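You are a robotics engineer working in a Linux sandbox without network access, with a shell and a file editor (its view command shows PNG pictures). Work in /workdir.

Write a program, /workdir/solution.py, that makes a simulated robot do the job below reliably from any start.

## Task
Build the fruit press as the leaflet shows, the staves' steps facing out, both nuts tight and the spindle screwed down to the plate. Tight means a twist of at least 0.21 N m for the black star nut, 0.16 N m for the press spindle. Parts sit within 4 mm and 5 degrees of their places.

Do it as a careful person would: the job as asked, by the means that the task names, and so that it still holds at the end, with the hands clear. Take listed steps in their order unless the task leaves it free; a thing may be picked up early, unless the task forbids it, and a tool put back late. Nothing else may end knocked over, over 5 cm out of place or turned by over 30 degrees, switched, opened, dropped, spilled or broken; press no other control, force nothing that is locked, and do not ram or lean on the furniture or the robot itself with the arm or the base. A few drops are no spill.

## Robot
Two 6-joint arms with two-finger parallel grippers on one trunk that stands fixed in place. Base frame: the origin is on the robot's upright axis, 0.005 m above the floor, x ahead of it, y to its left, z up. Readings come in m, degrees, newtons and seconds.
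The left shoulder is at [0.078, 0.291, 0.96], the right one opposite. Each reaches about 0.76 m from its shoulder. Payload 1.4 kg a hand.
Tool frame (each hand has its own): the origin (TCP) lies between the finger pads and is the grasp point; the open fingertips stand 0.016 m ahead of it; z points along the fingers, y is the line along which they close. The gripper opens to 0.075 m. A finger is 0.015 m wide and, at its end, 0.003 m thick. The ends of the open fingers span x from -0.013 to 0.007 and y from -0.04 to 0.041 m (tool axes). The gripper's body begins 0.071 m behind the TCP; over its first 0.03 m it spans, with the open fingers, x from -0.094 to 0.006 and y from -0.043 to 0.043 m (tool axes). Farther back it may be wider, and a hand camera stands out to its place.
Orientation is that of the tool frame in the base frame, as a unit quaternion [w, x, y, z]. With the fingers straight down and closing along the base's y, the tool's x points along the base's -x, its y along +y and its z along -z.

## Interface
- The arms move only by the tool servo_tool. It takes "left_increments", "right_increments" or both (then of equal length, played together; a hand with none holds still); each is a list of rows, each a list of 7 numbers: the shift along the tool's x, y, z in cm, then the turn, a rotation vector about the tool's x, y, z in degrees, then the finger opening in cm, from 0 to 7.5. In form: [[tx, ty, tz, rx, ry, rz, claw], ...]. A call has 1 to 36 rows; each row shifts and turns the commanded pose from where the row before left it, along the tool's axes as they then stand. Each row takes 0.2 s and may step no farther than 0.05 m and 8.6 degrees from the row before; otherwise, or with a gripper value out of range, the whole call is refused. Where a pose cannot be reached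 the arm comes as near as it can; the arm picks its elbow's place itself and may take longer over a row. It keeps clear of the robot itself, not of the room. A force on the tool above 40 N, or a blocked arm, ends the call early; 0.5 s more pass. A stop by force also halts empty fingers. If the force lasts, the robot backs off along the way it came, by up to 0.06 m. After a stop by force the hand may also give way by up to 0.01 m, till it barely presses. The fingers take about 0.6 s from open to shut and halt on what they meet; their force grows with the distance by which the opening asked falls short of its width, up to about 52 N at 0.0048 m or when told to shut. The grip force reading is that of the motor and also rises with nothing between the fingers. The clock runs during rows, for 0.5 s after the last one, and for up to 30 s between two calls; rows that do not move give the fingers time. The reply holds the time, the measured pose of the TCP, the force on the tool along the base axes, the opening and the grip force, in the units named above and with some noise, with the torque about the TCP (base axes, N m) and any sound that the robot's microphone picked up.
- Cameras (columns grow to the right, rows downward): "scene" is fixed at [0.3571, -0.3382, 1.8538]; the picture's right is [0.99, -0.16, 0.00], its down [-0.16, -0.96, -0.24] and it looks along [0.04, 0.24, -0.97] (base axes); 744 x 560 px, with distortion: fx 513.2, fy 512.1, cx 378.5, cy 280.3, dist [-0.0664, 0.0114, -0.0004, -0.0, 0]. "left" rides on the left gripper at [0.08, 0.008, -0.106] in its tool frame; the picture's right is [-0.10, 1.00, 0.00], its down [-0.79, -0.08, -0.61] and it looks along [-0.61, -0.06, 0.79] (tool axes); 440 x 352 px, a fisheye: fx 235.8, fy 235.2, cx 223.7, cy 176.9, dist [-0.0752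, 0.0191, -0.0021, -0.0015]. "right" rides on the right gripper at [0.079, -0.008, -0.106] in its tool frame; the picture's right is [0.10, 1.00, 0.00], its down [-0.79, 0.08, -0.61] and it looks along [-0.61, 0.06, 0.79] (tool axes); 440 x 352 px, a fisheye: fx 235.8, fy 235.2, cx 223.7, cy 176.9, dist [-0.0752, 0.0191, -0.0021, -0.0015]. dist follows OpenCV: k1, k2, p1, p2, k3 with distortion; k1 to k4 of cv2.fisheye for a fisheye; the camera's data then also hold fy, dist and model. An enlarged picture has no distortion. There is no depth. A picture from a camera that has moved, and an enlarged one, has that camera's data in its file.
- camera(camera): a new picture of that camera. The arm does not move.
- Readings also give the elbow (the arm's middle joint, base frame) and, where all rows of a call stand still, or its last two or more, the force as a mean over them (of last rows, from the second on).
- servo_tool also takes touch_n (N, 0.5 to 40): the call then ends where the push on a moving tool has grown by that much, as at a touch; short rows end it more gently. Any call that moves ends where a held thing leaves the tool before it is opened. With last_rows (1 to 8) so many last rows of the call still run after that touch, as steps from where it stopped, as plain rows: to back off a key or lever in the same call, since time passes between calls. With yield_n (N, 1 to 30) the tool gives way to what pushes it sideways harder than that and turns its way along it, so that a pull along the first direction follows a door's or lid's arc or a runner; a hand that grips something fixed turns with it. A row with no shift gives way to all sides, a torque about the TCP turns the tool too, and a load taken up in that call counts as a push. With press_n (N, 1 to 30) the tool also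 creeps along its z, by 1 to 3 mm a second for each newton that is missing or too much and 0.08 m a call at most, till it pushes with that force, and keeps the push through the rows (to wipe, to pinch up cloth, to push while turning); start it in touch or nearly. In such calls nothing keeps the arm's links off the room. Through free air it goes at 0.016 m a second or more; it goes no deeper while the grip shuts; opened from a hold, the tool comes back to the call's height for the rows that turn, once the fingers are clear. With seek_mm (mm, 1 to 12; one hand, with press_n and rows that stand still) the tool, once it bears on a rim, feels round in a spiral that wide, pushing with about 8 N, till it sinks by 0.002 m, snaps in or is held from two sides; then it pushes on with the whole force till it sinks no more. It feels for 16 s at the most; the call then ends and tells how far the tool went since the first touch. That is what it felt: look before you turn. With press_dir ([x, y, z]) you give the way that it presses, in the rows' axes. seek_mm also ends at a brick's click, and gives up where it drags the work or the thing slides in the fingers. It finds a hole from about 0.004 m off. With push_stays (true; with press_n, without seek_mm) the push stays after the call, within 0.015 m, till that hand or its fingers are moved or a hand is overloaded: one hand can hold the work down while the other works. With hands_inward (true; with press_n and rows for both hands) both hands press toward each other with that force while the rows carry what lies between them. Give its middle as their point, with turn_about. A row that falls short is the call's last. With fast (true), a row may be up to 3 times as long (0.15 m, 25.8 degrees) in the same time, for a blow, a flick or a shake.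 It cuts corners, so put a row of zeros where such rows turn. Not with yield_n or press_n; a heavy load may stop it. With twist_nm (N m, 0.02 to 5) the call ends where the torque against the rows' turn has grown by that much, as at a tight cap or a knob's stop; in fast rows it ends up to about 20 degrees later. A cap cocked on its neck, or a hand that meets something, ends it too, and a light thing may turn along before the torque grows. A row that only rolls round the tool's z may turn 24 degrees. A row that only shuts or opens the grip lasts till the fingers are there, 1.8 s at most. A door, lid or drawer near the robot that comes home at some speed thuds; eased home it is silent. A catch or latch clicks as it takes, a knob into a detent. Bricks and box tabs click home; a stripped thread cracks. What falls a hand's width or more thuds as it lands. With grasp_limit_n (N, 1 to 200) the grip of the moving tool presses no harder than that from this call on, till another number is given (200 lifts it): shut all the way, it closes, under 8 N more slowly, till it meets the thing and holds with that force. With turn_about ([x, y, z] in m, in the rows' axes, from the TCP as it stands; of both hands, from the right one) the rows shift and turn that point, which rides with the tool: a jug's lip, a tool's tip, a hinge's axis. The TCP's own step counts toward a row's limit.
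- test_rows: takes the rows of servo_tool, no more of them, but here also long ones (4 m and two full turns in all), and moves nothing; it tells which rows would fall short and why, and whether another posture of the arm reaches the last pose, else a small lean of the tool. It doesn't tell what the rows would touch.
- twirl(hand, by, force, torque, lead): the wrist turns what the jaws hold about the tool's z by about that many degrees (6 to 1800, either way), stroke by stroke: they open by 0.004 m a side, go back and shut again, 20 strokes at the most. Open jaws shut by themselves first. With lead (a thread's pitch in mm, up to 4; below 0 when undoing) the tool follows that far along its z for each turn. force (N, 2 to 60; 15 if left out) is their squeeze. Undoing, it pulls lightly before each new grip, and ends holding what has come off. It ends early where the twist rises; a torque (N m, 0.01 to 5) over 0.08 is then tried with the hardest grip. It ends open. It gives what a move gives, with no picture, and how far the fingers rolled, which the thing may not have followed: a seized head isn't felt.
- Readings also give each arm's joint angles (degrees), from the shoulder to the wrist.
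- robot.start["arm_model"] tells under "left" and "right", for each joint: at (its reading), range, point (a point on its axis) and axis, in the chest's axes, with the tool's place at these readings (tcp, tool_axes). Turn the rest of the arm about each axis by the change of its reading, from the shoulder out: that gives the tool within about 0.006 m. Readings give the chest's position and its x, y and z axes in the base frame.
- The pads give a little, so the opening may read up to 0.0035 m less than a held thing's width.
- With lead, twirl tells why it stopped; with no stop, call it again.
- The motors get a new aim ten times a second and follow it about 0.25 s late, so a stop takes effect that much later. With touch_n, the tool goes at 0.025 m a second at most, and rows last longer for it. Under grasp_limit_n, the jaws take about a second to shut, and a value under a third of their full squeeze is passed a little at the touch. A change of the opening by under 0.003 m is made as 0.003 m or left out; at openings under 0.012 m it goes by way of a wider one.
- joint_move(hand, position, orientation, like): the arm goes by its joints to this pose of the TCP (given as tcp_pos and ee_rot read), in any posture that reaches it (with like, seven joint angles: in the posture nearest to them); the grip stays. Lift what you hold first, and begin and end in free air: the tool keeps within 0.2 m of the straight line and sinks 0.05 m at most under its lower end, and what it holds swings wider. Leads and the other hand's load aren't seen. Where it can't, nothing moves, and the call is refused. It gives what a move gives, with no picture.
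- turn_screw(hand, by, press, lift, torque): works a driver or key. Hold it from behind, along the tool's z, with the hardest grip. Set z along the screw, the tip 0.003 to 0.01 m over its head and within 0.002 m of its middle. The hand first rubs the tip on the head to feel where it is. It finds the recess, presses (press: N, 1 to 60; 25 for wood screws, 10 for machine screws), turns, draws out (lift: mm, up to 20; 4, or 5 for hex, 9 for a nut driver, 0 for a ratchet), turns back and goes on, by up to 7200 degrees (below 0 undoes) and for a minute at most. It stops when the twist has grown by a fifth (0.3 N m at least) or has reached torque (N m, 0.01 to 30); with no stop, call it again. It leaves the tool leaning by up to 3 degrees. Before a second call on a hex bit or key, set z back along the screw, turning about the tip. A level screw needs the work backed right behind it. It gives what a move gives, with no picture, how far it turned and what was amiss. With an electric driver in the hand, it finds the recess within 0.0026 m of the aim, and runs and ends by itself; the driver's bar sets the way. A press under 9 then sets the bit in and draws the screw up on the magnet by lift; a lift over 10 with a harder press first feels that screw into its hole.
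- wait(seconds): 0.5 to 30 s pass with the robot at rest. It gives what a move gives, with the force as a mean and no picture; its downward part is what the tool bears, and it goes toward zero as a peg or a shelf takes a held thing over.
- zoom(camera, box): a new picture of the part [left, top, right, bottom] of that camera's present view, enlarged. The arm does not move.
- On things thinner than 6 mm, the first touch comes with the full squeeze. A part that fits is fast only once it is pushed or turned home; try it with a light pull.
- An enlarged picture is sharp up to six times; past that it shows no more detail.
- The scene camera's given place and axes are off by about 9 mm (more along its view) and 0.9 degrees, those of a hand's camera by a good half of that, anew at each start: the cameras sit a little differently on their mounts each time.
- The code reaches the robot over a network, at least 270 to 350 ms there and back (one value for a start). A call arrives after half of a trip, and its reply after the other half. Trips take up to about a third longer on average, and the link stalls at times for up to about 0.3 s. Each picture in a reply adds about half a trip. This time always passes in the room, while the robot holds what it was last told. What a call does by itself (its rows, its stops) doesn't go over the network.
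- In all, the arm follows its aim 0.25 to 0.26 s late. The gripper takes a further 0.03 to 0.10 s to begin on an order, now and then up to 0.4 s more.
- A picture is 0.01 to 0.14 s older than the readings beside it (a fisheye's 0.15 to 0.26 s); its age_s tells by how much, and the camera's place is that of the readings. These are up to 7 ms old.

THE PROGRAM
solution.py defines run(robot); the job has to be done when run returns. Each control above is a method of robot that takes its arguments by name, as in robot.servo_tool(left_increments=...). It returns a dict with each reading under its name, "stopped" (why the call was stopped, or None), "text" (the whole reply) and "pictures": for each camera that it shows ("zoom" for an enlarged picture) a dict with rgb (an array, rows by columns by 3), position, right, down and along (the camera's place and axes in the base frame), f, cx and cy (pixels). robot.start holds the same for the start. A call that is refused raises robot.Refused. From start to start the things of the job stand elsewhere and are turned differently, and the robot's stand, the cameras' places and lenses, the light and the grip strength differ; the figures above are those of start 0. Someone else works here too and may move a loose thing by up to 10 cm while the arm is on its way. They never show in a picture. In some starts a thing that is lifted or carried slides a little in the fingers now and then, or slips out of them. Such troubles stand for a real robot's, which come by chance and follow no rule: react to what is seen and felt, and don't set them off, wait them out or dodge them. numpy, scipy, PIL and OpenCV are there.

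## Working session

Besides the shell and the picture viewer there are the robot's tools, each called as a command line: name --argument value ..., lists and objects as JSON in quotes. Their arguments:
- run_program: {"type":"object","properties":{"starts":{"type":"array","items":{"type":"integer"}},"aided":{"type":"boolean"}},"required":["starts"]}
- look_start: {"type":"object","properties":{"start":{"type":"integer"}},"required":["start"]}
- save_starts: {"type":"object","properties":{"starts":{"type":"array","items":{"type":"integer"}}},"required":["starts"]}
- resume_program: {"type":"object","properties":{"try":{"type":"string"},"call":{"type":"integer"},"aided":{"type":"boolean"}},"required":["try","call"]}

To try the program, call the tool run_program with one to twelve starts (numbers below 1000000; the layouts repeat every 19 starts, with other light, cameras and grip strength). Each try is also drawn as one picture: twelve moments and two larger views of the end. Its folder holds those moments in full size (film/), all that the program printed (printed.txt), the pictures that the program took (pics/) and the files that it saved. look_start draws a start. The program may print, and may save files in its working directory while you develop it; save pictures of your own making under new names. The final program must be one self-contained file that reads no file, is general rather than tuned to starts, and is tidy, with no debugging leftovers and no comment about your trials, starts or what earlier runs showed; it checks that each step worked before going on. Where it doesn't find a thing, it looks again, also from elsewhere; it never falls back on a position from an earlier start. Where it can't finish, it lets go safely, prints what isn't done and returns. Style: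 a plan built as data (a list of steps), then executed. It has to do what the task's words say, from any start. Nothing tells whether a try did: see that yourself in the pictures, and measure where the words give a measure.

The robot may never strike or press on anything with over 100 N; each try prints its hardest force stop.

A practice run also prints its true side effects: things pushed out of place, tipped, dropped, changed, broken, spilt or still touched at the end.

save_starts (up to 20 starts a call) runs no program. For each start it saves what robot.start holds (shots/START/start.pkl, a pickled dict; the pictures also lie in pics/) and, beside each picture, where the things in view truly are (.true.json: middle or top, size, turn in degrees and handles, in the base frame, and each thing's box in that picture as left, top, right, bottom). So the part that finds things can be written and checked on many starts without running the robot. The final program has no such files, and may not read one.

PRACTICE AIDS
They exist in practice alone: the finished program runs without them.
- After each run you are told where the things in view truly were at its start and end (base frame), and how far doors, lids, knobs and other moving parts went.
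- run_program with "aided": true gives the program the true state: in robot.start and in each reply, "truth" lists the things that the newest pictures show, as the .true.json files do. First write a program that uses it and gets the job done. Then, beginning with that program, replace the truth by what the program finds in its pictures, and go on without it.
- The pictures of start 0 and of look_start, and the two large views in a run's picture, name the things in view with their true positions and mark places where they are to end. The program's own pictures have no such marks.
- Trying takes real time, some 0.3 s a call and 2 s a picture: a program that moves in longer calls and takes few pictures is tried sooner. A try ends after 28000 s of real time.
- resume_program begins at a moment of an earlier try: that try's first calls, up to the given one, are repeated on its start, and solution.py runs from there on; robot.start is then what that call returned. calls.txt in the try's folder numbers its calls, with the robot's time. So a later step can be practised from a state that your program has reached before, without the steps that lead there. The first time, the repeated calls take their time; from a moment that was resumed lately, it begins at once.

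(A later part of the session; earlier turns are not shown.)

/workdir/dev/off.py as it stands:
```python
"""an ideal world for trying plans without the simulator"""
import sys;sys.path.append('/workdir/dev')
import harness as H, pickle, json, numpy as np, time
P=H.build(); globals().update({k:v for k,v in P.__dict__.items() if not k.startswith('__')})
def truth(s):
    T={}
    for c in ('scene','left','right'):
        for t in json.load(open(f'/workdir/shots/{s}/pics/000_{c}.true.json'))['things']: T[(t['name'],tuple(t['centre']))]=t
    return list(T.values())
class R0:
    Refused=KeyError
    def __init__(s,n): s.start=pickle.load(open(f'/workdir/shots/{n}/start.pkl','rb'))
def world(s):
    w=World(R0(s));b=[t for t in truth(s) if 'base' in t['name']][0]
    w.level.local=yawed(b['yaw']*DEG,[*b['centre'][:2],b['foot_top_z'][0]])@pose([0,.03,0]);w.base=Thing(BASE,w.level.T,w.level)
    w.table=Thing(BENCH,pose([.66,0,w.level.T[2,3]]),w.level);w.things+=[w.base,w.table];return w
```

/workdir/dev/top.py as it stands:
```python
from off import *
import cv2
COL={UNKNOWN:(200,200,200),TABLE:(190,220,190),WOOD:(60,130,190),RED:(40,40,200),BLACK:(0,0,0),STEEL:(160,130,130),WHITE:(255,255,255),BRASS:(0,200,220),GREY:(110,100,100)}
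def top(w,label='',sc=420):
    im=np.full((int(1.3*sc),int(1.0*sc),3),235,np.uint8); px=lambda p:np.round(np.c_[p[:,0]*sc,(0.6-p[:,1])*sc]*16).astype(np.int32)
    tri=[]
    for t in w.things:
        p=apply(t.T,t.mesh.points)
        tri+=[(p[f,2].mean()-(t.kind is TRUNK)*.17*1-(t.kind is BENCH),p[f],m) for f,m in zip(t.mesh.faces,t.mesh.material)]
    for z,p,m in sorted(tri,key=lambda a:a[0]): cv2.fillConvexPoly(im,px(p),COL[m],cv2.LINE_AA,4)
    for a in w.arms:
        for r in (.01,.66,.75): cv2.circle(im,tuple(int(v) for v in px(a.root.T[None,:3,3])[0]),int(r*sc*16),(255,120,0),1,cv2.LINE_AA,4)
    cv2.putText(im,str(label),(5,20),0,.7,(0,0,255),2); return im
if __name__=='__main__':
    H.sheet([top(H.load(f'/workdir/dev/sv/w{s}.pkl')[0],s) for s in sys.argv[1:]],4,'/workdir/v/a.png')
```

```bash
cd /workdir && cat src/f_plan.py dev/mock.py
```

```text
# ---------------------------------------------------------------- planning

class Thing(Frame):
    """Something in the room."""

    def __init__(self, kind, T, parent):
        super().__init__(T, None, kind.mesh)
        self.kind, self.place, self.tight = kind, None, False
        self.put(T, parent)

    def off(self):
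        """How far a part is from its place on the press, in the axes of that place."""
        return twist(inv(self.place.T) @ self.T)

    def sits_well(self, mm=4.0, degrees=5.0, thread=0.0):
        off = self.off()
        off[2] -= np.clip(off[2], 0, thread * MM)
        return norm(off[:3]) < mm * MM and norm(off[3:] * (1, 1, self.kind.turns < 8)) < degrees * DEG

    def skin(self):
        return apply(self.T, self.kind.skin)

    def centre(self):
        return apply(self.T, self.mesh.centre)

    def distance(self, points, within):
        """The distance of points from the thing, where that is less than `within`."""
        near = cdist([self.centre()], points)[0] < self.mesh.radius + within
        distance = within.copy()
        if near.any():
            distance[near] = self.kind.distance(apply(inv(self.T), points[near]))
        return distance


def room(points, obstacles, radius=0.0, enough=0.03):
    """The least gap between the obstacles and each set of balls."""
    radius = np.broadcast_to(radius, points.shape[:-1]).ravel()
    distance = within = radius + enough
    for obstacle in obstacles:
        distance = np.minimum(distance, obstacle.distance(points.reshape(-1, 3), within))
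    return (distance - radius).reshape(points.shape[:-1]).min(-1)


def clearance(arm, q, obstacles, opening=None):
    """The least gap round an arm in each posture: with what it holds, or empty at another opening."""
    chain = arm.chain(q)
    gap = room(arm.balls(chain, max(arm.width, arm.opening) if opening is None else opening), obstacles, BALL_RADIUS)
    if opening is None and arm.held:
        gap = np.minimum(gap, room(apply(chain[6] @ arm.held.local, arm.held.kind.skin), obstacles))
    return gap


def displaced(arm, q, shift):
    """A posture with the tool shifted, and otherwise much the same."""
    for _ in range(6):
        chain = arm.chain(q)
        J = jacobian(chain, chain[6, :3, 3]) * np.repeat([1, 0.1], 3)[:, None]
        q = np.clip(q + np.linalg.solve(J.T @ J + 4e-4 * np.eye(6), shift @ J[:3] / 6), *(JOINT_RANGE + [[3 * DEG], [-3 * DEG]]))
    return q


def route(arm, goal, obstacles):
    """Waypoints in joint space that keep clear of the obstacles, or None."""
    ends = np.array([arm.q, goal])
    tight = np.minimum(clearance(arm, ends, obstacles), 0.022) - 0.002
    if tight[1] < -0.006:
        return None
    span = np.array([0.5, 0.5, 0.4, 0.24, 0.17, 0.1])
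    nodes = [*ends, *[displaced(arm, q, h * Z) for q in (*ends, ends.mean(0)) for h in (0.04, 0.09, 0.16, 0.26)]]
    rng = np.random.default_rng(0)
    for extra, slope, wide in ((0, 0.2, 0.02), (0, 0.03, 0.02), (40, 0.03, 0.016), (40, 0, 0.008)):
        nodes += [nodes[k % 14] + rng.normal(0, 18 * DEG, 6) for k in range(extra)]
        nodes += [displaced(arm, arm.q, np.r_[aside, h]) for aside in rng.uniform(-0.15, 0.15, (extra // 2, 2)) for h in (0, 0.16)]
        points = np.array([q for k, q in enumerate(nodes) if k < 2 or (
            (q > JOINT_RANGE[0]).all() and (q < JOINT_RANGE[1]).all() and clearance(arm, q, obstacles) > 0.008)])
        cost = cdist(points * span, points * span) + 0.05
        known = set()
        while True:
            length, before = dijkstra(cost, indices=1, return_predecessors=True)
            if length[0] > 100:
                break
            way = [0]
            while way[-1] != 1:
                way.append(before[way[-1]])
            legs = [leg for leg in zip(way, way[1:]) if leg not in known]
            if not legs:
                return points[way[1:]]
            a, b = legs[0]
            q = np.linspace(points[a], points[b], int(cost[a, b] / 0.012))
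            needed = np.minimum((tight + slope * cdist(q * span, ends * span)).min(1), wide)
            if (clearance(arm, q, obstacles) < needed).any():
                cost[a, b] = cost[b, a] = 1000
            known.add((a, b))
    return None


def viewpoints(arm, target, obstacles, distances, rolls=(0,)):
    """Free postures from which the hand's camera sees a point beside its fingers, and where the camera then is."""
    heading, slant, distance, roll = grid(np.arange(0, 360, 15) * DEG, np.arange(10, 75, 12) * DEG, distances, rolls).T
    sight = tool_axes(heading, slant, roll * DEG)
    place = target - sight[:, :, 2] * distance[:, None]
    q = arm.solve(poses(place, sight @ rot(14 * DEG * Y)) @ pose(-arm.eye.frame.local[:3, 3]))
    easy = np.flatnonzero(awkwardness(q) < 0.8)
    free = easy[clearance(arm, q[easy], obstacles, WIDE_OPEN) > 0.025]
    return q[free], place[free]


KEY_BALLS = (BALL_LINK == 6) & ((BALL_PLACE[:, 2] > 0.014) | (BALL_PLACE[:, 0] > 0.08) | (BALL_PLACE[:, 2] < -0.17))
LIFT, LEAST_GAP = [pose(0.04 * Z)], 0.0012
Carry = namedtuple("Carry", "thing arm grasp to goal")


def rough_costs(world, kind, places):
    """For each place of a part, the cost of each grasp with each arm, heeding only the joints and the table."""
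    tools = places[:, None] @ kind.grasps
    costs = np.full((len(places), 2, len(kind.grasps)), np.inf)
    down = tools[..., 2, 2] < 0.2
    for k, arm in enumerate(world.arms):
        costs[:, k][down] = awkwardness(arm.solve(tools[down]))
    some = np.isfinite(costs).any(1)
    low = np.zeros(some.shape, bool)
    low[some] = room(apply(tools[some], BALL_PLACE[KEY_BALLS]), [world.table], BALL_RADIUS[KEY_BALLS]) < 0
    return np.where(low[:, None], np.inf, costs + kind.costs)


def true_costs(world, kind, place, rough, gap, moves, obstacles):
    """The costs at one place, with the fingers `gap` off the part and room for the given moves from there."""
    costs = np.full(rough.shape, np.inf)
    others = [thing for thing in obstacles if thing is not world.table]
    for k, arm in enumerate(world.arms):
        some = np.flatnonzero(np.isfinite(rough[k]))
        q = arm.solve(np.array([UPRIGHT, *moves])[:, None] @ place @ kind.grasps[some])
        cost = awkwardness(q).max(0) + kind.costs[some]
        some, q, cost = some[cost < np.inf], q[:, cost < np.inf], cost[cost < np.inf]
        balls = arm.balls(arm.chain(q), np.minimum(kind.widths[some] + 2 * gap, WIDE_OPEN))
        spare = room(balls, others, BALL_RADIUS, 0.01).min(0)
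        rising = balls[0] + np.array([0, 0.015, 0.035])[:, None, None, None] * Z
        clear = room(rising, [world.table, Thing(kind, place, None)], BALL_RADIUS, 0.001).min(0) > 0
        costs[k, some] = np.where(clear & (spare > 0), cost + 2 * (1 - spare / 0.01) ** 2, np.inf)
    return costs


def free_places(world, kind, obstacles, rests):
    """Poses in which a part can be put down for a while: on the table or, if it is broad, on top of the rack."""
    spots = apply(world.table.T, grid(np.arange(-0.32, 0.1, 0.015), np.arange(-0.56, 0.57, 0.015), [0.0]))
    reach = cdist(spots[:, :2], [arm.root.T[:2, 3] for arm in world.arms]).min(1)
    others = [thing for thing in obstacles if thing is not world.table]
    spare = room(spots[:, None] + 0.01 * Z, others, enough=0.13)
    spare = np.minimum(spare, apply(inv(world.table.T), spots)[:, 0] + 0.36)
    chosen = []
    for k in np.argsort(np.abs(reach - 0.42) / 4 - spare):
        if 0.25 < reach[k] < 0.68 and spare[k] > 0.035 and all(norm(spots[k] - spot) > 0.04 for spot in chosen):
            chosen.append(spots[k])
    turns = np.array([T for rest in rests for T in kind.yaws(rest, (22.5 if kind.turns == 2 else 45) * DEG)])
    places = np.array([shifted(turns, spot) for spot in chosen[:50]]).reshape(-1, 4, 4)
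    skins = apply(places, kind.skin)
    on_top = (np.abs(apply(inv(world.table.T), skins)[..., :2]) < (0.35, 0.62)).all((1, 2))
    places = places[on_top & (room(skins, others) > 0.012)]
    for rack in world.loose(RACK) if kind in (BLACK_HOOP, STEEL_HOOP, PLATE) else ():
        high = np.vstack([rack.T @ shifted(turns[turns[:, 2, 2] > 0.9999], (x, 0, 0.025)) for x in (-0.055, -0.03, 0, 0.03, 0.055)])
        places = np.vstack([places, high[room(apply(high, kind.skin), [thing for thing in others if thing is not rack]) > 0.012]])
    return places


def unsteadiness(kind, places):
    """A cost for putting a part down other than in its usual resting pose."""
    alike = np.abs(places[:, None, 2, 2] - np.array(kind.rests)[:, 2, 2]) < 1e-3
    return 8.0 - 3 * alike[:, 0] - 5 * alike.any(1)


def place_aside(world, arm, wish=None, shun=None):
    """Where to put the held part down: as wished if the hand can, else where it is handy and far from the points `shun`."""
    kind, obstacles = arm.held.kind, world.obstacles(arm)

    def postures(places):
        return arm.solve(np.array([places, shifted(places, 0.04 * Z)]) @ inv(arm.held.local))

    def possible(place):
        q = postures(place)
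        return awkwardness(q).max() < np.inf and clearance(arm, q, obstacles, min(arm.width + 0.016, WIDE_OPEN)).min() > -0.0015

    if wish is not None and possible(wish):
        return wish
    hanging = pose(turn=tool_axes(0, 20 * DEG)) @ arm.held.local
    hanging[2, 3] -= min(apply(hanging, kind.skin)[:, 2].min(), -0.02)
    places = free_places(world, kind, obstacles, [*kind.rests[:3], hanging])
    costs = 3 * unsteadiness(kind, places) + np.minimum(rough_costs(world, kind, places), 6).min(2).mean(1)
    if shun is not None:
        costs += 40 * np.maximum(0.3 - cdist(places[:, :3, 3], shun).min(1), 0)
    places = (places[:, None] @ yawed(np.arange(kind.turns) * 2 * np.pi / kind.turns)).reshape(-1, 4, 4)
    costs = np.repeat(costs, kind.turns) + awkwardness(postures(places)).max(0)
    for place in filter(possible, places[np.argsort(costs)[:1500]]):
        return place
    raise Trouble(f"there is no room to put the {kind.name} down")


def pick_costs(world, thing, shift=0.0, without=()):
    """The cost of picking a part up with each arm and grasp, were it shifted or were some other things gone."""
    T, others = shifted(thing.T, shift), [other for other in world.at_rest() if other not in (thing, *without)]
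    return true_costs(world, thing.kind, T, rough_costs(world, thing.kind, T[None])[0], 0.005, LIFT, others)


def cheapest(starts, spots, goals):
    """The best way from a start to a goal by up to two spots: its cost, the rows that it uses and its first hold."""
    to_go = [goals.min(0)]
    for _ in range(2 if len(spots) else 0):
        to_go.append((spots + (spots + to_go[-1]).min(1, keepdims=True)).min(0) + 3)
    totals = starts + np.array(to_go)[:, None]
    hops, start, first_hold = np.unravel_index(totals.argmin(), totals.shape)
    rows, hold = [start], first_hold
    for onward in to_go[:hops][::-1]:
        spot = (spots[:, hold] + (spots + onward).min(1)).argmin()
        hold = (spots[spot] + onward).argmin()
        rows.append(len(starts) + spot)
    return totals.min(), rows + [len(starts) + len(spots) + goals[:, hold].argmin()], first_hold


def plan_carry(world, parts, goals, moves, bias=0.0):
    """The first carry on the best way to bring one of some like parts to one of the goals, or None.

    `moves` lead from a goal to where the hand must also be able to go; `bias` is added to the goals' costs.
    """
    kind, best = parts[0].kind, (np.inf, None)
    rest = [thing for thing in world.things if [thing] != parts]
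    for by_table in (False, True):
        places = np.array([*[part.T for part in parts], *(free_places(world, kind, rest, kind.rests[:3]) if by_table else []), *goals])
        a, b = len(parts), len(places) - len(goals)
        costs, checked = rough_costs(world, kind, places) + 0.3, set()
        flat, unsteady = costs.reshape(len(places), -1), unsteadiness(kind, places[a:b])[:, None]
        for _ in range(120):
            total, rows, hold = cheapest(flat[:a], flat[a:b] + unsteady / 2, flat[b:] + bias)
            if total == np.inf:
                break
            if checked.issuperset(rows):
                arm, grasp = divmod(hold, len(kind.grasps))
                carry = Carry(parts[rows[0]], world.arms[arm], grasp, places[rows[1]], rows[1] - b if len(rows) == 2 else None)
                LOG("  plan", kind.name, round(total, 2), rows, carry.arm.hand, grasp, "lean", round(LEANS[grasp % len(LEANS)] / DEG), len(checked))  # DEV
                best = min(best, (total, carry), key=first)
                break
            for row in set(rows) - checked:
                obstacles = [thing for thing in world.things if thing is not parts[row]] if row < a else rest
                gap, ways = (0.005, LIFT) if row < a else (0.012, LIFT) if row < b else (LEAST_GAP, moves)
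                costs[row] = true_costs(world, kind, places[row], costs[row], gap, ways, obstacles)
                checked.add(row)
        if best[0] < 4.5:
            break
    return best[1]


def filling_costs(world, kind, places, moves):
    """The cost of filling all places, beginning with each: a part that is in can block the way to the next."""
    options = []
    for place, rough in zip(places, rough_costs(world, kind, places)):
        costs = true_costs(world, kind, place, rough, LEAST_GAP, moves, [t for t in world.things if t not in world.loose(kind)])
        option = []
        for arm, cost in zip(world.arms, costs):
            some = np.isfinite(cost) & (kind.costs < MAKESHIFT)
            balls = arm.balls(arm.chain(arm.solve(place @ kind.grasps[some])), kind.widths[some] + 2 * LEAST_GAP)
            spare = [room(balls, [Thing(kind, other, None)] * (other != place).any().item(), BALL_RADIUS, 0.01) for other in places]
            option.append(np.array([cost[some], *spare]))
        options.append(np.hstack(option))
    count = len(places)
    to_go = np.zeros(2 ** count)
    for filled in range(2 ** count - 2, -1, -1):
        present = np.array([filled >> k & 1 for k in range(count)], bool)
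        ways = []
        for k in np.flatnonzero(~present):
            spare = options[k][1:][present].min(0, initial=0.01)
            cost = np.where(spare > 0, options[k][0] + 2 * (1 - spare / 0.01) ** 2, np.inf)
            ways.append(cost.min(initial=50) + to_go[filled | 1 << k])
        to_go[filled] = min(ways)
    return np.array(ways)


def plan_base_shift(world, pockets):
    """A pull on the base that brings staves or pockets within reach, and the parts in its way; None if none helps."""
    base, home, everything = world.base, world.base.T, world.things

    def cost(shift):
        base.put(shifted(home, shift), world.level)
        crowd = [thing for thing in everything if shift.any() and thing.parent is world.level
                 and thing not in (base, world.table) and room(thing.skin(), [base]) < 0.004]
        world.things = [thing for thing in everything if thing not in crowd]
        total = sum(4 if len(thing.kind.grasps) else np.inf for thing in crowd)
        total += sum(min(pick_costs(world, stave, without=world.loose(STAVE)).min(), 50) for stave in world.loose(STAVE))
        total += filling_costs(world, STAVE, base.T @ pockets, LIFT).min()
        world.things = everything
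        base.put(home, world.level)
        LOG("  base shift", shift / MM, total, len(crowd))  # DEV
        return total, shift, crowd

    now = cost(0 * Z)[0]
    if now < 50:
        return None
    shifts = (apply(world.level.T, -0.044 * axis_turn(2, np.arange(-60, 61, 15) * DEG)[:, :, 1]) - home[:3, 3]) * (1, 1, 0)
    options = [cost(shift) for shift in shifts if 0.012 < norm(shift) < 0.06 and unit(shift) @ home[:3, 1] < -0.4]
    total, *pull = min(options, key=first, default=[np.inf])
    return pull if total < now - 20 else None


Drag = namedtuple("Drag", "cost arm hook start slack shift")


def slides(world, thing):
    """The free, straight slides over the table that bring a part nearer to hand, each with a cost for where it ends."""
    def cost(shift):
        return min(pick_costs(world, thing, shift).min(), 8) + 30 * max(world.reach(thing.centre() + shift) - 0.55, 0)

    skin, others = thing.skin(), [other for other in world.at_rest() if other not in (thing, world.table)]
    least, now, options = min(room(skin, others) - 0.001, 0.005), cost(0.0), []
    for way in axis_turn(2, np.arange(0, 360, 10) * DEG)[:, :, 0]:
        shifts = np.arange(0.01, 0.165, 0.01)[:, None] * way
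        count = np.cumprod(room(skin + shifts[:, None], others) > least).sum()
        options += sorted(((cost(shift), shift) for shift in shifts[1:count][::-2]), key=first)[:1]
    return sorted((option for option in options if option[0] < now - 0.5), key=first)


def plan_drag(world, thing, options, arms, rake=None):
    """How best to make one of a part's slides with the shut fingers, or with the plate held in the pose `rake`; or None."""
    others = [other for other in world.at_rest() if other not in (thing, world.table) and (rake is None or other.kind is not PLATE)]
    blade = PAD[PAD[:, 2] > 0.0155] if rake is None else apply(rake, np.vstack([PLATE.mesh.points[48:144], PLATE.skin]))
    radii, best = np.r_[BALL_RADIUS, np.zeros(len(blade))], None
    for (cost, shift), arm in itertools.product(options, arms):
        if best and best.cost < cost + 1:
            break
        way = unit(shift)
        line = np.r_[thing.centre()[:2], world.table.T[2, 3] + 0.003] + np.arange(-0.13, 0.13, 0.001)[:, None] * way
        solid = room(line[:, None] + 0.005 * Z, [thing]) < 0
        entry = line[np.flatnonzero(solid[1:] & ~solid[:-1]).max(initial=0)]
        heading, lean, roll, slack, aside = grid(range(-30, 31, 10), range(24, 85, 6), range(-100, 101, 25), (8, 12, 17, 26, 40), (0, -32, 32)).T
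        R = tool_axes(bearing(entry - arm.root.T[:3, 3]) + heading * DEG, lean * DEG, roll * DEG)
        hook = blade[(R[:, 2] @ blade.T).argmin(1)]
        start = poses(entry + MM * (np.outer(aside, np.cross(way, Z)) - np.outer(slack, way)), R) @ poses(-hook, np.eye(3))
        pull = shift + MM * np.outer(slack, way)
        q = arm.solve(np.array([shifted(start, by) for by in (0, 0.02 * Z, 0.04 * Z, pull / 3, 2 * pull / 3, pull, pull + 0.04 * Z)]))
        total = cost + awkwardness(q).max(0) + slack / 20 + 2 * (aside != 0)
        order = np.argsort(total)[:(total < (best.cost if best else np.inf)).sum()]
        for some in np.array_split(order, len(order) // 100 + 1):
            chain = arm.chain(q[:, some])
            balls = np.concatenate([arm.balls(chain, 0.0 if rake is None else PLATE.widths[0]), apply(chain[6], blade)], -2)
            free = ((room(balls, others, radii, 0.005).min(0) > 0.003) & (room(balls[:3], [thing], radii, 0.005).min(0) > 0.003)
                    & (room(balls[0], [world.table], radii + 0.008 * (radii > 0.01), 0.005) > -0.001))
            steps = np.arange(0, 0.03, 0.001)
            touches = ((k, room(each + steps[:, None, None] * way, [thing], radii) < 0) for k, each in zip(some[free], balls[0, free]))
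            k, touch = next((option for option in touches if option[1].any()), (None, None))
            if k is not None:
                best = Drag(total[k], arm, hook[k], start[k], steps[touch.argmax()] * way, shift)
                LOG("  drag", arm.hand, rake is not None, total[k], cost, shift / MM, heading[k], lean[k], roll[k], slack[k], aside[k], q[0, k] / DEG)  # DEV
                break
    return best
"""dry run with an ideal arm and no cameras"""
from off import *
from multiprocessing import Pool
import traceback
from top import top
loud='-v' in sys.argv
def one(s):
    out=[]; t0=time.time()
    P.LOG=(lambda *a:print(*a) if not any(k in str(a[0]) for k in ('settle','nudge','seen','dipped','pushed','stroke','watch')) else None) if loud else (lambda *a:out.append('\n    !'+str(a[2])+str(a[3][-4:])) if a[0]=='TROUBLE' else None)
    P.print=lambda *a:out.append(' '+' '.join(a)[:60]) if 'Setback' not in a[0] else None
    w,_,_=H.load(f'/workdir/dev/sv/w{s}.pkl'); hits={}
    if w.missing(BAR):
        t=[t for t in truth(s) if 'cross' in t['name']][0]; b=[t for t in truth(s) if 'press base' in t['name']][0]
        d=apply(w.base.T,(0,-.0298,0))-np.r_[b['centre'][:2],0]; w.things.append(Thing(BAR,yawed(t['yaw']*DEG,np.r_[t['centre'][:2],-.0018]+d),w.level))
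    def setq(a,q):
        a.q=a.aim=q
        for link,axis,place,angle in zip(a.links,JOINT_AXES,JOINT_PLACES,q+a.give()): link.parent.local=poses(place,axis_turn(axis,angle))
    def follow(a,path,learn=True,extra=0,**o):
        path=np.array(path); who=sys._getframe(2).f_code.co_name+'/'+sys._getframe(3).f_code.co_name
        over=np.abs(np.clip(path,*JOINT_RANGE)-path).max()/DEG
        if over>0: hits['range '+who]=round(over)
        path=np.clip(path,*JOINT_RANGE)
        for t in w.obstacles(a)+[Shadow(w.other(a),.02)]:
            c=clearance(a,path[::2],[t]).min()
            if c<-.003 and not(getattr(t,'kind',0) is BENCH and c>-.008): k=who+' '+getattr(getattr(t,'kind',0),'name','arm'); hits[k]=min(hits.get(k,0),round(c*1e3))
        setq(a,path[-1]); a.torque=np.zeros(3)
        if who.startswith('tighten') and sys._getframe(2).f_locals.get('height',1)<0: a.torque=np.ones(3)
    def grip(a,opening,squeeze=200):
        a.opening=float(np.clip(opening,0,WIDE_OPEN))
        if a.held: return
        a.width=a.opening
        if opening==0:
            for t in w.things:
                if len(t.kind.grasps):
                    o=inv(a.tool.T)@t.T@t.kind.grasps; m=norm(o[:,:3,3],axis=1)+.015*norm(o[:,:3,:3]-np.eye(3),axis=(1,2))
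                    if m.min()<.005: a.width=t.kind.widths[m.argmin()]; out.append('' if t.parent is w.base else f' {t.kind.name[:3]}{a.hand[0].upper()}'+('(%.1f)'%t.kind.costs[m.argmin()])*bool(t.kind.costs[m.argmin()]>.6))
    Arm.follow=follow; Arm.grip=grip; Arm.regain=Arm.relax=lambda a:None; Arm.nudge=lambda a,c:setq(a,np.clip(a.q+c,*JOINT_RANGE))
    World.look=lambda *a,**k:.8; World.turned_round=lambda *a:False; World.review=lambda w:None
    for name in ('drag','pull_base'):
        f=P.__dict__.setdefault('_'+name,P.__dict__[name]); P.__dict__[name]=lambda *a,f=f,name=name:(out.append(' <'+name+'>'),f(*a))[1]
    ims=[]
    if '-p' in sys.argv:
        g=P.see; P.see=lambda w,e,t,*a:(sys._getframe(1).f_code.co_name!='reach_for' and t.kind is not STAVE or sys._getframe(1).f_code.co_name=='drag') and ims.append(top(w,f'{s} {t.kind.name}',300)) and 0
    P.World=lambda *a:w; P.World.park=World.park
    try: P.run(R0(s))
    except Exception: out.append(traceback.format_exc()[-700:])
    if ims: H.sheet(ims[-10:],5,f'/workdir/v/m{s}.png')
    return f'{s:2d}'+''.join(x for k,x in enumerate(out) if x[:1]!='\n' or x not in out[:k])+f' {time.time()-t0:.0f}s\n      '+str({k:v for k,v in hits.items() if not k.startswith(('drag/','tighten/run nut','pull_base/','slide_in/run base','lower/insert base','work_down/lower base'))or 'range' in k})
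args=[int(a) for a in sys.argv[1:] if a[0]!='-'] or range(19)
for o in Pool(2,maxtasksperchild=1).imap(one,args,1): print(o,flush=True)
```

```bash
cd /workdir && cat src/e_arm.py src/b_models.py
```

```text
# ---------------------------------------------------------------- an arm with soft, sticky joints

STIFFNESS = np.array([80, 80, 80, 10, 10, 10])
TRAIL = np.array([0.3, 0.3, 0.3, 0.75, 0.75, 0.75])
FRICTION = np.array([0.55, 1.5, 0.95, 1.25, 1.3, 0.85]) * DEG
JERK = np.array([0.12, 0.3, 0.35, 0.14, 0.12, 0.12]) * DEG
SAG = np.array([0, 0.035, 0.035, 0.22, 0.2, 0]) * DEG
JOINT_SETS = np.array(list(itertools.product((0, 1), repeat=6))[1:])
WIDE_OPEN = 0.075


class Trouble(Exception):
    """A step did not work out."""


class Stopped(Trouble):
    """The robot ended a move early."""


class Mistaken(Trouble):
    """A part is another way round than was planned for."""


class Hopeless(Trouble):
    """There is no way to do a step as things now lie."""


class Blocked(Trouble):
    """There is no free way to a posture."""


def finger_mesh(side):
    return Mesh([loft([[(x0, side * a, z), (x1, side * a, z), (x1, side * b, z), (x0, side * b, z)]
                       for z, x0, x1, a, b in FINGER], BLACK)])


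def arm_balls():
    """Balls that cover an arm with some room to spare: link, finger side, x, y, z and radius."""
    balls = []
    for z in (14.8, 10, 4, -3, -11, -20, -31, -43, -55):
        x0, x1, inner, outer = (np.interp(-z, -FINGER[:, 0], FINGER[:, k]) for k in range(1, 5))
        r = (outer - inner) / 2
        for x, side in grid(np.linspace(x0 + r, x1 - r, int((x1 - x0) / (5 + 1.5 * r)) + 1), (-1, 1)):
            balls.append((6, side, x, side * (inner + r), z, r + max(-z, 0) / 20))
    balls += [(6, 0, x, y, -78, 21) for x, y in grid((-80, -56, -32, -9), (-30, -10, 10, 30))]
    balls += [(6, 0, -44, 0, z, 39) for z in (-110, -145, -180)]
    balls += [(6, 0, x, 0, -115, 16) for x in (10, 35, 60)] + [(6, 0, 88, y, -115, 26) for y in (-7, 7)]
    balls += [(3, 0, 0, 0, 0, 52), (3, 0, -55, 0, 74, 50), (3, 0, -45, 0, 30, 45)]
    balls += [(2, 0, -60, 0, z, 55) for z in range(50, 251, 50)] + [(2, 0, -15, 0, 0, 70)]
    balls += [(1, 0, 0, 0, z, 45) for z in (170, 220)]
    balls = np.array(balls)
    return balls[:, 0].astype(int), balls[:, 1], balls[:, 2:5] * MM, balls[:, 5] * MM


BALL_LINK, BALL_SIDE, BALL_PLACE, BALL_RADIUS = arm_balls()
FINGER_MESHES = [finger_mesh(side) for side in (-1, 1)]
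GRIPPER_MESH = Mesh([box(-95, 8, -50, 50, -92, -59, UNKNOWN), column([(33, -200), (33, -92)], UNKNOWN, 10, (-44, 0)),
                     box(-15, 105, -20, 20, -132, -109, UNKNOWN)])
LINK_MESHES = [Mesh([solid]) for solid in (
    column([(52, -65), (52, 45)], UNKNOWN, 10), box(-38, 38, -48, 48, -35, 300, UNKNOWN),
    box(-100, -15, -42, 42, -30, 280, UNKNOWN), box(-90, 38, -40, 40, -38, 108, UNKNOWN))] + [None, None]


class Arm:
    """Where an arm truly is, as far as the cameras have shown, and how to bring it somewhere in spite of friction."""

    def __init__(self, robot, hand, belief):
        self.robot, self.hand, self.belief = robot, hand, belief
        self.root = link = Frame(pose(SHOULDER[hand], -0.8 * DEG * Y))
        belief.loosen(link, (9, 9, 4), (0.3, 0.4, 0.3))
        self.links = []
        for axis, doubt, mesh in zip(JOINT_AXES, (0.7, 0.4, 0.4, 2.5, 1.8, 2.2), LINK_MESHES):
            link = Frame(pose(), Frame(pose(), link), mesh)
            belief.loosen(link, 0, doubt * np.eye(3)[axis])
            self.links.append(link)
        self.flange = Frame(pose(TCP), link)
        self.tool = Frame(pose(), self.flange, GRIPPER_MESH)
        self.fingers = [Frame(pose(), self.tool, mesh) for mesh in FINGER_MESHES]
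        self.bodies = [*self.links[:4], self.tool, *self.fingers]
        mount = inv(read_pose(robot.start, hand)) @ camera_pose(robot.start["pictures"][hand])
        self.eye = Eye(robot, hand, Frame(mount, self.tool))
        belief.loosen(self.flange, 1, 0.3).loosen(self.eye.frame, 5, 0.5)
        self.q = self.aim = read_joints(robot.start, hand)
        self.opening = self.width = min(robot.start[hand + "_width"], WIDE_OPEN)
        self.lag, self.kick = np.array([FRICTION, FRICTION]), np.zeros((2, 6))
        self.held = None
        self.note(robot.start)

    def give(self):
        torque = STIFFNESS * (self.aim - self.q) - weight_torque(self.q)
        return -0.17 * DEG * np.tanh(torque / 0.3) - SAG * torque

    def note(self, reading):
        q = read_joints(reading, self.hand)
        keep = np.exp(-norm(q - self.q) / (40 * DEG) - 0.02)
        self.q, self.width, self.torque = q, reading[self.hand + "_width"], np.array(reading[self.hand + "_torque"])
        for link, axis, place, angle in zip(self.links, JOINT_AXES, JOINT_PLACES, q + self.give()):
            link.parent.local = poses(place, axis_turn(axis, angle))
        for finger, side in zip(self.fingers, (-1, 1)):
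            finger.local = pose(side * self.width / 2 * Y)
        play, fresh = keep * twist(self.tool.local), np.sqrt(1 - keep ** 2)
        self.tool.local = pose(play[:3], play[3:])
        self.belief.loosen(self.tool, 0.7 * fresh, 0.15 * fresh, keep=keep)

    def offsets(self):
        return self.give() + [rotvec(link.local[:3, :3])[axis] for link, axis in zip(self.links, JOINT_AXES)]

    def solve(self, T):
        """The joint readings at which the tool truly has these poses."""
        return inverse(inv(self.root.T) @ T @ (inv(self.flange.local) @ pose(TCP))) - self.offsets()

    def toward(self, T):
        """As solve, but exact for poses near the present one."""
        return self.q + self.solve(T) - self.solve(self.tool.T)

    def chain(self, q):
        chain = self.root.T @ links(q + self.offsets())
        chain[6] = chain[5] @ self.flange.local
        return chain

    def balls(self, chain, opening):
        T = np.moveaxis(chain[BALL_LINK], 0, -3)
        places = BALL_PLACE + np.multiply.outer(opening, BALL_SIDE[:, None] * Y / 2)
        return np.einsum("...ij,...j->...i", T[..., :3, :3], places) + T[..., :3, 3]

    def strain(self, force, point, q):
        """How far the motors' aims must lead for the tool to exert a force at one of its points."""
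        chain = self.chain(q)
        return force @ jacobian(chain, apply(chain[6], point))[:3] / STIFFNESS

    def burden(self, q):
        if self.held is None:
            return np.zeros(6)
        return self.strain(9.81 * self.held.kind.mass * Z, apply(self.held.local, self.held.mesh.centre), q)

    def send(self, aims, **options):
        path = [self.aim]
        for aim in np.clip(aims, *JOINT_RANGE):
            step = twist(inv(forward(path[-1])) @ forward(aim))
            path += list(np.linspace(path[-1], aim, int(max(norm(step[:3]) / 0.046, norm(step[3:]) / (8 * DEG))) + 2)[1:])
        for k in range(0, len(path) - 1, 36):
            way = forward(np.array(path[k:k + 37]))
            rows = [[*(twist(step) / np.repeat([0.01, DEG], 3)).tolist(), self.opening * 100] for step in inv(way[:-1]) @ way[1:]]
            reading = self.robot.servo_tool(**{self.hand + "_increments": rows}, **options)
            self.aim = path[k + len(rows)]
            self.note(reading)
            short = np.abs(self.aim - self.q).max() > 12 * DEG
            if reading["stopped"] or short or "out of reach" in reading["text"]:
                self.regain()
                if reading["stopped"] or short or k + 37 < len(path):
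                    raise Stopped(reading["stopped"] or f"the {self.hand} arm fell short of its way")

    def regain(self):
        """Set the motors' aim to where the arm stands: it drifts over many rows, and is unknown after a stop."""
        self.aim = self.q + self.burden(self.q)
        T = READING_ROOT[self.hand] @ forward(self.aim)
        with contextlib.suppress(self.robot.Refused):
            self.note(self.robot.joint_move(
                hand=self.hand, position=T[:3, 3].tolist(), orientation=np.roll(Rotation.from_matrix(T[:3, :3]).as_quat(), 1).tolist(),
                like=np.insert((self.aim * MIRROR[self.hand] + READING_ZERO) / DEG, 2, 0).tolist()))

    def follow(self, path, learn=True, extra=0.0, **options):
        """Go along joint angles, one set a row, leading each joint by its friction; then ease off."""
        path = np.vstack([self.q, path])
        speed = np.diff(path, axis=0)
        way = np.clip(speed / (0.04 * DEG), -1, 1)
        burden = np.linspace(self.burden(path[0]), self.burden(path[-1]), len(speed))
        aims = path[1:] + way * np.where(way > 0, *self.lag) + burden + extra
        self.send([*(aims + TRAIL * speed), aims[-1], aims[-1], path[-1] + burden[-1]], **options)
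        if learn:
            steady = (np.abs(way[-3:].mean(0)) > 0.99) & (np.abs(speed[-3:].sum(0)) > 0.3 * DEG)
            short = np.clip((path[-1] - self.q) * way[-1] * steady, -DEG, DEG)
            self.lag[(way[-1] < 0).astype(int), range(6)] += 0.45 * short
            self.lag = np.clip(self.lag, 0.3 * FRICTION, 2 * FRICTION)

    def travel(self, waypoints):
        path = [self.q]
        for goal in waypoints:
            start = path[-1]
            way = forward(np.linspace(start, goal, 5))
            steps = np.array([twist(inv(A) @ B) for A, B in zip(way, way[1:])])
            count = int(max(norm(steps[:, :3], axis=1).sum() / 0.03, norm(steps[:, 3:], axis=1).sum() / (5.2 * DEG))) + 3
            t = np.linspace(0, 1, count)[1:, None]
            path += list(start + (goal - start) * t * t * (3 - 2 * t))
        self.follow(path[1:])
        self.regain()

    def glide(self, T, step=0.006, learn=True, circle=0.0):
        """Move the tool along a straight line, or in level circles round that line."""
        start = self.tool.T
        move = twist(inv(start) @ T)
        t = np.linspace(0, 1, int(max(norm(move[:3]) / step, norm(move[3:]) / (2 * DEG), 28 * (circle > 0))) + 2)[1:]
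        way = np.array([start @ pose(k * move[:3], k * move[3:]) for k in (np.minimum(3 * t, 1) if circle else t)])
        aside = axis_turn(2, 5 * np.pi * t)[:, 0] * circle * np.minimum(1.6 * np.sin(np.pi * t), 1)[:, None]
        self.follow(self.toward(shifted(way, aside)), learn)

    def lift(self, height=0.04):
        self.glide(shifted(self.tool.T, height * Z))

    def nudge(self, change):
        """Turn joints by small angles; the smallest are made by a short pulse, which jerks less than a steady pull."""
        start, way, size = self.q, np.sign(change), np.abs(change)
        slot, small = ((way < 0).astype(int), range(6)), size < 0.5 * DEG
        rest = start + change + self.burden(start)
        pull = rest + way * self.lag[slot] * ~small
        pulse = pull + way * (1.45 * self.lag[slot] + self.kick[slot] + size) * small
        self.send([pull] * (0 if small.all() else 3) + [pulse, rest])
        short = np.clip(size - (self.q - start) * way, -0.7 * DEG, 0.7 * DEG)
        LOG("    nudge", change / DEG, (self.q - start) / DEG)  # DEV
        stuck = short > 0.7 * size
        self.kick[slot] = np.clip(self.kick[slot] + (short + 0.08 * DEG * stuck) * small, -0.6 * FRICTION, 0.9 * DEG)
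        self.lag[slot] = np.clip(self.lag[slot] + 0.45 * short * ~small, 0.3 * FRICTION, 2 * FRICTION)

    def swing(self, point):
        """How a point of the tool moves for each metre that the shoulder alone lifts it."""
        way = jacobian(self.chain(self.q), apply(self.tool.T, point))[:3, 1]
        return way / way[2], np.eye(6)[1] / way[2]

    def miss(self, T, point):
        now = self.tool.T
        return np.r_[apply(T, point) - apply(now, point), rotvec(T[:3, :3] @ now[:3, :3].T)]

    def settle(self, T, weight, point=(0, 0, 0), tries=8):
        """Bring the tool to a pose, judged at one of its points, with the joints that move most finely."""
        for left in range(tries, -1, -1):
            miss = weight @ self.miss(T, point)
            LOG("   settle", self.miss(T, point) / np.repeat([MM, DEG], 3), norm(miss))  # DEV
            if norm(miss) < 1 + 0.06 * (tries - left) or not left:
                return norm(miss)
            J = weight @ jacobian(self.chain(self.q), apply(self.tool.T, point))
            used = J * JOINT_SETS[:, None]
            changes = np.linalg.solve(used.transpose(0, 2, 1) @ used + np.eye(6) / (12 * DEG) ** 2, (miss @ used)[..., None])[..., 0]
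            rest = norm(changes @ J.T - miss, axis=1)
            roughness = JOINT_SETS @ (norm(J, axis=0) * JERK) ** 2
            self.nudge(changes[np.argmin(roughness + rest ** 2 + 1e3 * np.maximum(rest - 0.75, 0))])

    def grip(self, opening, squeeze=200):
        self.opening = float(np.clip(opening, 0, WIDE_OPEN))
        self.send([self.aim] * 2, grasp_limit_n=squeeze)

    def relax(self):
        self.send([self.q + self.burden(self.q)])


class Shadow:
    """The room that an arm takes now and in some postures to come, as an obstacle."""

    def __init__(self, arm, margin=0.035, postures=()):
        balls = arm.balls(arm.chain(np.array([arm.q, *postures])), arm.width)
        self.centres, self.radii = balls.reshape(-1, 3), np.tile(BALL_RADIUS, len(balls)) + margin
        if arm.held:
            self.centres = np.vstack([self.centres, arm.held.skin()])
            self.radii = np.r_[self.radii, np.full(len(arm.held.kind.skin), margin)]

    def distance(self, points, within):
        reach = within[:, None] + self.radii.max()
        near = np.all((points > self.centres.min(0) - reach) & (points < self.centres.max(0) + reach), 1)
        distance = within.copy()
        distance[near] = (cdist(points[near], self.centres) - self.radii).min(1)
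        return distance


def tolerance(mm, degrees, axes=np.eye(3)):
    """Weights under which a shift of `mm` along one of the axes (columns), or a turn of `degrees`, counts as one."""
    weight = np.diag(1 / np.r_[np.ones(3) * mm * MM, np.ones(3) * degrees * DEG])
    weight[:3, :3] = weight[:3, :3] @ inv(axes)
    return weight


# ---------------------------------------------------------------- the things (sizes in mm)

# Sections of a finger in the tool's frame: z, x from, x to, inner face, outer face.
FINGER = np.array([(16, -5.2, 5.0, 0, 2.0), (13.5, -9.3, 7.3, 0, 2.2), (2, -18.4, 6.9, 0, 4.3), (-12, -31.1, 6.9, 0.7, 6.7),
                   (-24, -41.7, 7.2, 1.3, 11.3), (-36, -52.8, 7.2, 2.0, 16.3), (-48, -72.3, 6.8, 2.9, 21.9),
                   (-60, -89.5, 5.1, 3.5, 24.6)])
PAD = np.array([(x, 0, z) for z in range(-8, 17) for x in range(-20, 8)
                if np.interp(-z, -FINGER[:, 0], FINGER[:, 1]) <= x <= np.interp(-z, -FINGER[:, 0], FINGER[:, 2])]) * MM
LEANS = np.arange(-24, 85, 6) * DEG
UPRIGHT, CENTRE = pose(), [(0, 0)]
ROUND, FLATS = range(0, 360, 15), np.arange(22.5, 360, 45)
MAKESHIFT = 2.5  # the cost from which a grasp serves to move a part about, but not to fit it


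def tipped(degrees, x, z, spin=0.0):
    """A resting pose, tipped over about the y axis."""
    return pose(np.array([x, 0, z]) * MM, degrees * DEG * Y) @ yawed(spin * DEG)


def grips(places, headings, low, depth, width, cost=0.0, rest=UPRIGHT, short=0):
    """Grasps from above of a part in one of its resting poses, the fingertips `low` over its foot."""
    found = []
    for place, heading, lean in itertools.product(places, headings, LEANS):
        R = tool_axes(0, lean)
        pad = PAD @ R.T
        patch = pad[pad[:, 2] < pad[:, 2].min() + depth * MM]
        tool = pose([-patch[:, 0].mean() - short * MM, 0, low * MM - pad[:, 2].min()], R)
        found.append((inv(rest) @ yawed(heading * DEG, np.r_[place, 0] * MM) @ tool, width * MM, cost))
    return found


def turning_grips(headings, leans, height, width):
    """Grasps at unusual leans, by which a part that has tipped over can be turned back."""
    return [(poses(height * MM * Z, tool_axes(heading * DEG, lean * DEG)) @ pose(-13 * MM * Z), width * MM, MAKESHIFT)
            for heading in headings for lean in leans]


class Kind:
    """A sort of thing: how it looks, the room it takes, how it can lie and how it can be held.

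    Half a turn about one of the axes `flips` leaves it looking much the same.
    """

    def __init__(self, name, solids, bulk, turns=1, mass=0.0, grasps=(), rests=(UPRIGHT,), squeeze=200, flips=()):
        self.name, self.mesh, self.bulk, self.turns = name, Mesh(solids), bulk, turns
        self.mass, self.rests, self.squeeze = mass, rests, squeeze
        self.flips = [turn_about(self.mesh.centre, np.pi * axis) for axis in flips]
        points, faces = self.mesh.scatter(3000)
        self.skin = points[spread_out(points, int(np.clip(self.mesh.radius * 1100, 30, 120)))]
        normals, materials = self.mesh.normals[faces], self.mesh.material[faces]
        exposed = self.distance(points + np.array([9, 16, 28, 45])[:, None, None] * MM * (normals + Z / 2)).min(0) > -MM
        vague = np.isin(materials, (UNKNOWN, STEEL) if RED in materials else UNKNOWN)
        shown = np.flatnonzero(exposed & (normals[:, 2] > -0.4) & ~vague)[:len(self.skin) + 20]
        self.samples = (points - 1.5 * MM * normals)[shown], normals[shown], materials[shown]
        self.grasps, self.widths, self.costs = (np.array([g[k] for g in grasps]) for k in range(3))

    def distance(self, points):
        return np.min([piece(points) for piece in self.bulk], 0)

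    def yaws(self, rest, step):
        """A resting pose, turned about the upright in all ways that look different."""
        return yawed(np.arange(0, 359 * DEG / (self.turns if abs(rest[2, 2]) > 0.999 else 1), step)) @ rest


def base_solids():
    solids = [box(-125, 125, -149.8, 90.2, 0, 12.2, WOOD), column([(28, 12.2), (26.5, 54)], RED, 24),
              column([(81.8, 54), (81.8, 60)], RED, 48), tube(77.6, 81.85, 54, 70.8, RED, arc=(-83.6, 263.6)),
              ring([(65.3, 60), (70.8, 60), (70.8, 75.9), (66.3, 75.9), (65.3, 74.4)], RED),
              column([(55.8, 60), (55.8, 74.2)], RED, 8, phase=0.5),
              column([(55.8, 74.2), (55.8, 75.2), (54.7, 76.2)], STEEL, 8, phase=0.5),
              box(-11.8, 11.8, -98.3, -77.6, 54, 60, RED), box(-29.5, 29.5, -86.3, -80.3, 12.2, 20, BLACK)]
    for s in (-1, 1):
        solids += [column([(7, 12.2), (7, 178)], STEEL, 20, (102 * s, 0)),
                   column([(3.9, 178), (3.9, 203.5), (2.7, 205)], STEEL, 16, (102 * s, 0)),
                   box(9.1 * s, 11.8 * s, -98.3, -77.6, 54, 70.8, RED),
                   box(29.5 * s, 35.6 * s, -126.3, -80.3, 12.2, 20, BLACK)]
    for k in range(8):
        A, B = axis_turn(2, np.array([k, k + 1]) * np.pi / 4)
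        solids.append(loft([[A @ (51.1, w, z), A @ (64, w, z), B @ (64, -w, z), B @ (51.1, -w, z)]
                            for w, z in ((18.4, 60), (18.4, 74.4), (19.4, 75.9))], RED))
    return solids


def stave_section(z, half, inner, outer):
    x = np.linspace(half, -half, 7)
    return np.c_[np.r_[-half, half, x], np.r_[inner, inner, np.sqrt((58.5 + outer) ** 2 - x * x) - 58.5], np.full(9, z)]


def stave_kind():
    sections = [(0, 18, -6.5, 6.5), (72.8, 18, -6.5, 6.5), (73, 18, -6.5, 2), (91.8, 18, -6.5, 2), (95, 16.5, -5, 0.5)]
    flat = [pose(np.array([0, 47.5 * s, 6.5]) * MM, 90 * DEG * s * X) for s in (1, -1)]
    on_edge = [tipped(90 * s, -47.5 * s, 18) for s in (1, -1)]
    grasps = grips([(0, -2.25)], (0, 180), 77, 15, 8.5) + grips([(0, -3.4)], (90, -90), 78, 14, 36, 0.2, short=4)
    for skew, width, cost in ((20, 21, MAKESHIFT), (35, 28, 4), (50, 33, 3.5), (65, 36, 1.6), (78, 36.5, 0.9)):
        grasps += grips([(0, -3)], (skew, -skew, 180 + skew, 180 - skew), 77, 15, width, cost)
    grasps += grips([(0, -2.25)], [turn + skew for turn in (0, 180) for skew in range(-30, 31, 10)], 77, 15, 18, 4, short=14)
    for s, lying, edgewise in zip((1, -1), flat, on_edge):
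        grasps += grips([(0, -16 * s)], (90, -90), 2.5, 9, 36, 1.5, lying)
        grasps += grips([(37 * s, -2.25)], (0, 180), 8, 20, 8.5, 1.5, edgewise)
    return Kind("stave", [loft([stave_section(*s) for s in sections], WOOD)],
                [slab(-18, 18, -6.5, 5.5, 0, 73), slab(-18, 18, -6.5, 1.2, 73, 94)], 1, 0.03, grasps,
                [UPRIGHT, *flat, *on_edge], flips=(X, Y, Z))


def hoop_kind(name, inner, outer, lug, material):
    grasps = []
    for s in (-1, 1):
        grasps += grips([(s * (outer + 14), 0)], [90 + 90 * s], 3, 13, 2 * lug)
    for angle in (a for a in range(0, 360, 15) if 25 < a % 180 < 155):
        place = (inner + outer) / 2 * axis_turn(2, angle * DEG)[:2, 0]
        grasps += grips([place], (angle + 90, angle - 90), 3, 13, outer - inner, 0.5)
    lugs = [box(s * (outer - 0.3), s * (outer + 21.4), -lug, lug, 0, 16, material) for s in (-1, 1)]
    bulk = [drum(inner, outer, 0, 16), slab(outer, outer + 21.5, -lug, lug, 0, 16),
            slab(-outer - 21.5, -outer, -lug, lug, 0, 16)]
    return Kind(name, [tube(inner, outer, 0, 16, material, 64), *lugs], bulk, 2, 0.08, grasps)


def spindle_kind():
    lying, level = tipped(75.2, -45, 4.2, 22.5), tipped(90, -66, 19.1, 22.5)
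    grasps = grips(CENTRE, FLATS, 56, 16, 41) + grips([(18.8, 0)], (0, 180), 11, 18, 41, 0.3, lying)
    grasps += turning_grips(FLATS, (-140, -125, 125, 140), 14, 11.2)
    for skew in (-1, 0, 1):
        cost, width = MAKESHIFT + abs(skew), 12 + 9 * abs(skew)
        grasps += grips(CENTRE, 15 * skew + np.array([90, -90]), 27, 11, width, cost, level, short=3)
        grasps += grips([(-27, 0)], 23 * skew + np.array([0, 180]), 3.5, 12, width, cost, lying)
    return Kind("spindle", [column([(3.9, 0), (5.6, 5), (5.6, 60)], STEEL, 20), column([(20.7, 60), (20.7, 72)], BLACK, 8)],
                [drum(0, 6, 0, 60), drum(0, 20.5, 60, 72)], 8, 0.06, grasps, [lying, tipped(180, 0, 72)])


BASE = Kind("base", base_solids(),
            [slab(-125, 125, -150, 90, 0, 12), drum(0, 82, 54, 71), drum(0, 71, 54, 76), drum(0, 28, 12, 54),
             slab(-12, 12, -99, -77, 54, 71), slab(-36, -29.5, -126, -80, 12, 20), slab(29.5, 36, -126, -80, 12, 20),
             *[drum(0, r, 12, top, x) for x in (-102, 102) for r, top in ((7, 178), (4, 206))]],
            grasps=grips([(0, -90)], (90, -90), 58, 12, 23.6))
CUP = Kind("cup", [tube(25.5, 28, 0, 34, WHITE), column([(25.5, 0), (25.5, 2)], WHITE, 48)], [drum(0, 28, 0, 34)],
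           24, 0.03, grips(CENTRE, ROUND, 14, 20, 56) + turning_grips(ROUND, [-42], 17, 56),
           [UPRIGHT, tipped(90, -17, 28)], 15, [Y])
STAVE = stave_kind()
BLACK_HOOP = hoop_kind("black hoop", 66.5, 69.5, 4.6, BLACK)
STEEL_HOOP = hoop_kind("steel hoop", 62.3, 64.9, 4.3, STEEL)
PLATE = Kind("plate", [column([(47.5, 0), (49.5, 2), (49.5, 14)], WOOD, 48), column([(13, 14), (13, 96)], WOOD)],
             [drum(0, 49.5, 0, 14), drum(0, 13, 14, 96)], 24, 0.1,
             grips(CENTRE, ROUND, 78, 18, 26) + grips(CENTRE, ROUND, 84, 12, 26, MAKESHIFT), [UPRIGHT, tipped(66, -40, 39.5)])
BAR = Kind("crossbar", [box(-117.8, 117.8, -15, 15, 0, 16, RED), tube(7.6, 13, 16, 22, BRASS, 24),
                        *[column([(4.3, 15), (4.3, 16.1)], UNKNOWN, 20, (x, 0)) for x in (-102, 102)]],
           [slab(-118, 118, -15, 15, 0, 15), drum(0, 13, 15, 22)], 2, 0.25,
           [grasp for x in (0, -40, 40, -60, 60, -80, 80, -105, 105) for grasp in grips([(x, 0)], (0, 180), 3, 13, 30, (x / 60) ** 2)]
           + grips(CENTRE, [a for a in ROUND if 40 < a % 180 < 140], 17, 5, 26, 2.4))
NUT = Kind("nut", [column([(9, 0), (9, 4.5)], BLACK, 24), column([(15, 4.5), (15, 16)], BLACK, 8),
                   column([(4.35, 15), (4.35, 16.1)], GREY, 16)], [drum(0, 15, 0, 16)],
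           8, 0.015, grips(CENTRE, FLATS, 5, 11, 27.7) + turning_grips(FLATS, [-45], 11, 27.7),
           [UPRIGHT, tipped(90, -8, 13.9, 22.5)], flips=[Y])
SPINDLE = spindle_kind()
HOLDER = Kind("spindle holder", [box(-29.5, 29.5, -29.5, 29.5, 0, 35, GREY), column([(6.5, 34), (6.5, 35.1)], BLACK, 16)],
              [slab(-30, 30, -30, 30, 0, 35)], 4)
RACK_SLOTS = grid(np.array([-1.5, -0.5, 0.5, 1.5]) * 51.3, [-23.5, 23.5])
RACK = Kind("rack", [box(-106.5, 106.5, -45, 45, 0, 25, GREY),
                     *[box(x - 18.6, x + 18.6, y - 7.3, y + 7.3, 24, 25.1, BLACK) for x, y in RACK_SLOTS]],
            [slab(-107, 107, -47, 47, 0, 26)], 2)
SEATS = {(STAVE, RACK): [pose(np.r_[slot, 8] * MM) for slot in RACK_SLOTS], (SPINDLE, HOLDER): [pose(8 * MM * Z)]}
LEAFLET = Kind("leaflet", [loft([[(x, 0, 2), (x, 150, 260), (x, 153, 258), (x, 3, 0)] for x in (-208, 208)], WHITE)],
               [slab(-220, 220, -10, 15, 0, 310, -30), slab(-220, 220, 70, 190, 0, 130)])
BENCH = Kind("table", [box(-360, 360, -650, 650, -30, 0, TABLE)], [slab(-365, 900, -1500, 1500, -300, 0)], 2)
TRUNK = Kind("trunk", [box(-70, 170, -425, 425, 835, 893, UNKNOWN), column([(30, 893), (30, 1650)], UNKNOWN, 8, (-30, 0))],
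             [slab(-70, 175, -430, 430, 825, 900), drum(0, 45, 0, 1700, -30), drum(0, 100, 0, 850),
              drum(0, 55, 890, 1010, 60, -300), drum(0, 55, 890, 1010, 60, 300)])
```

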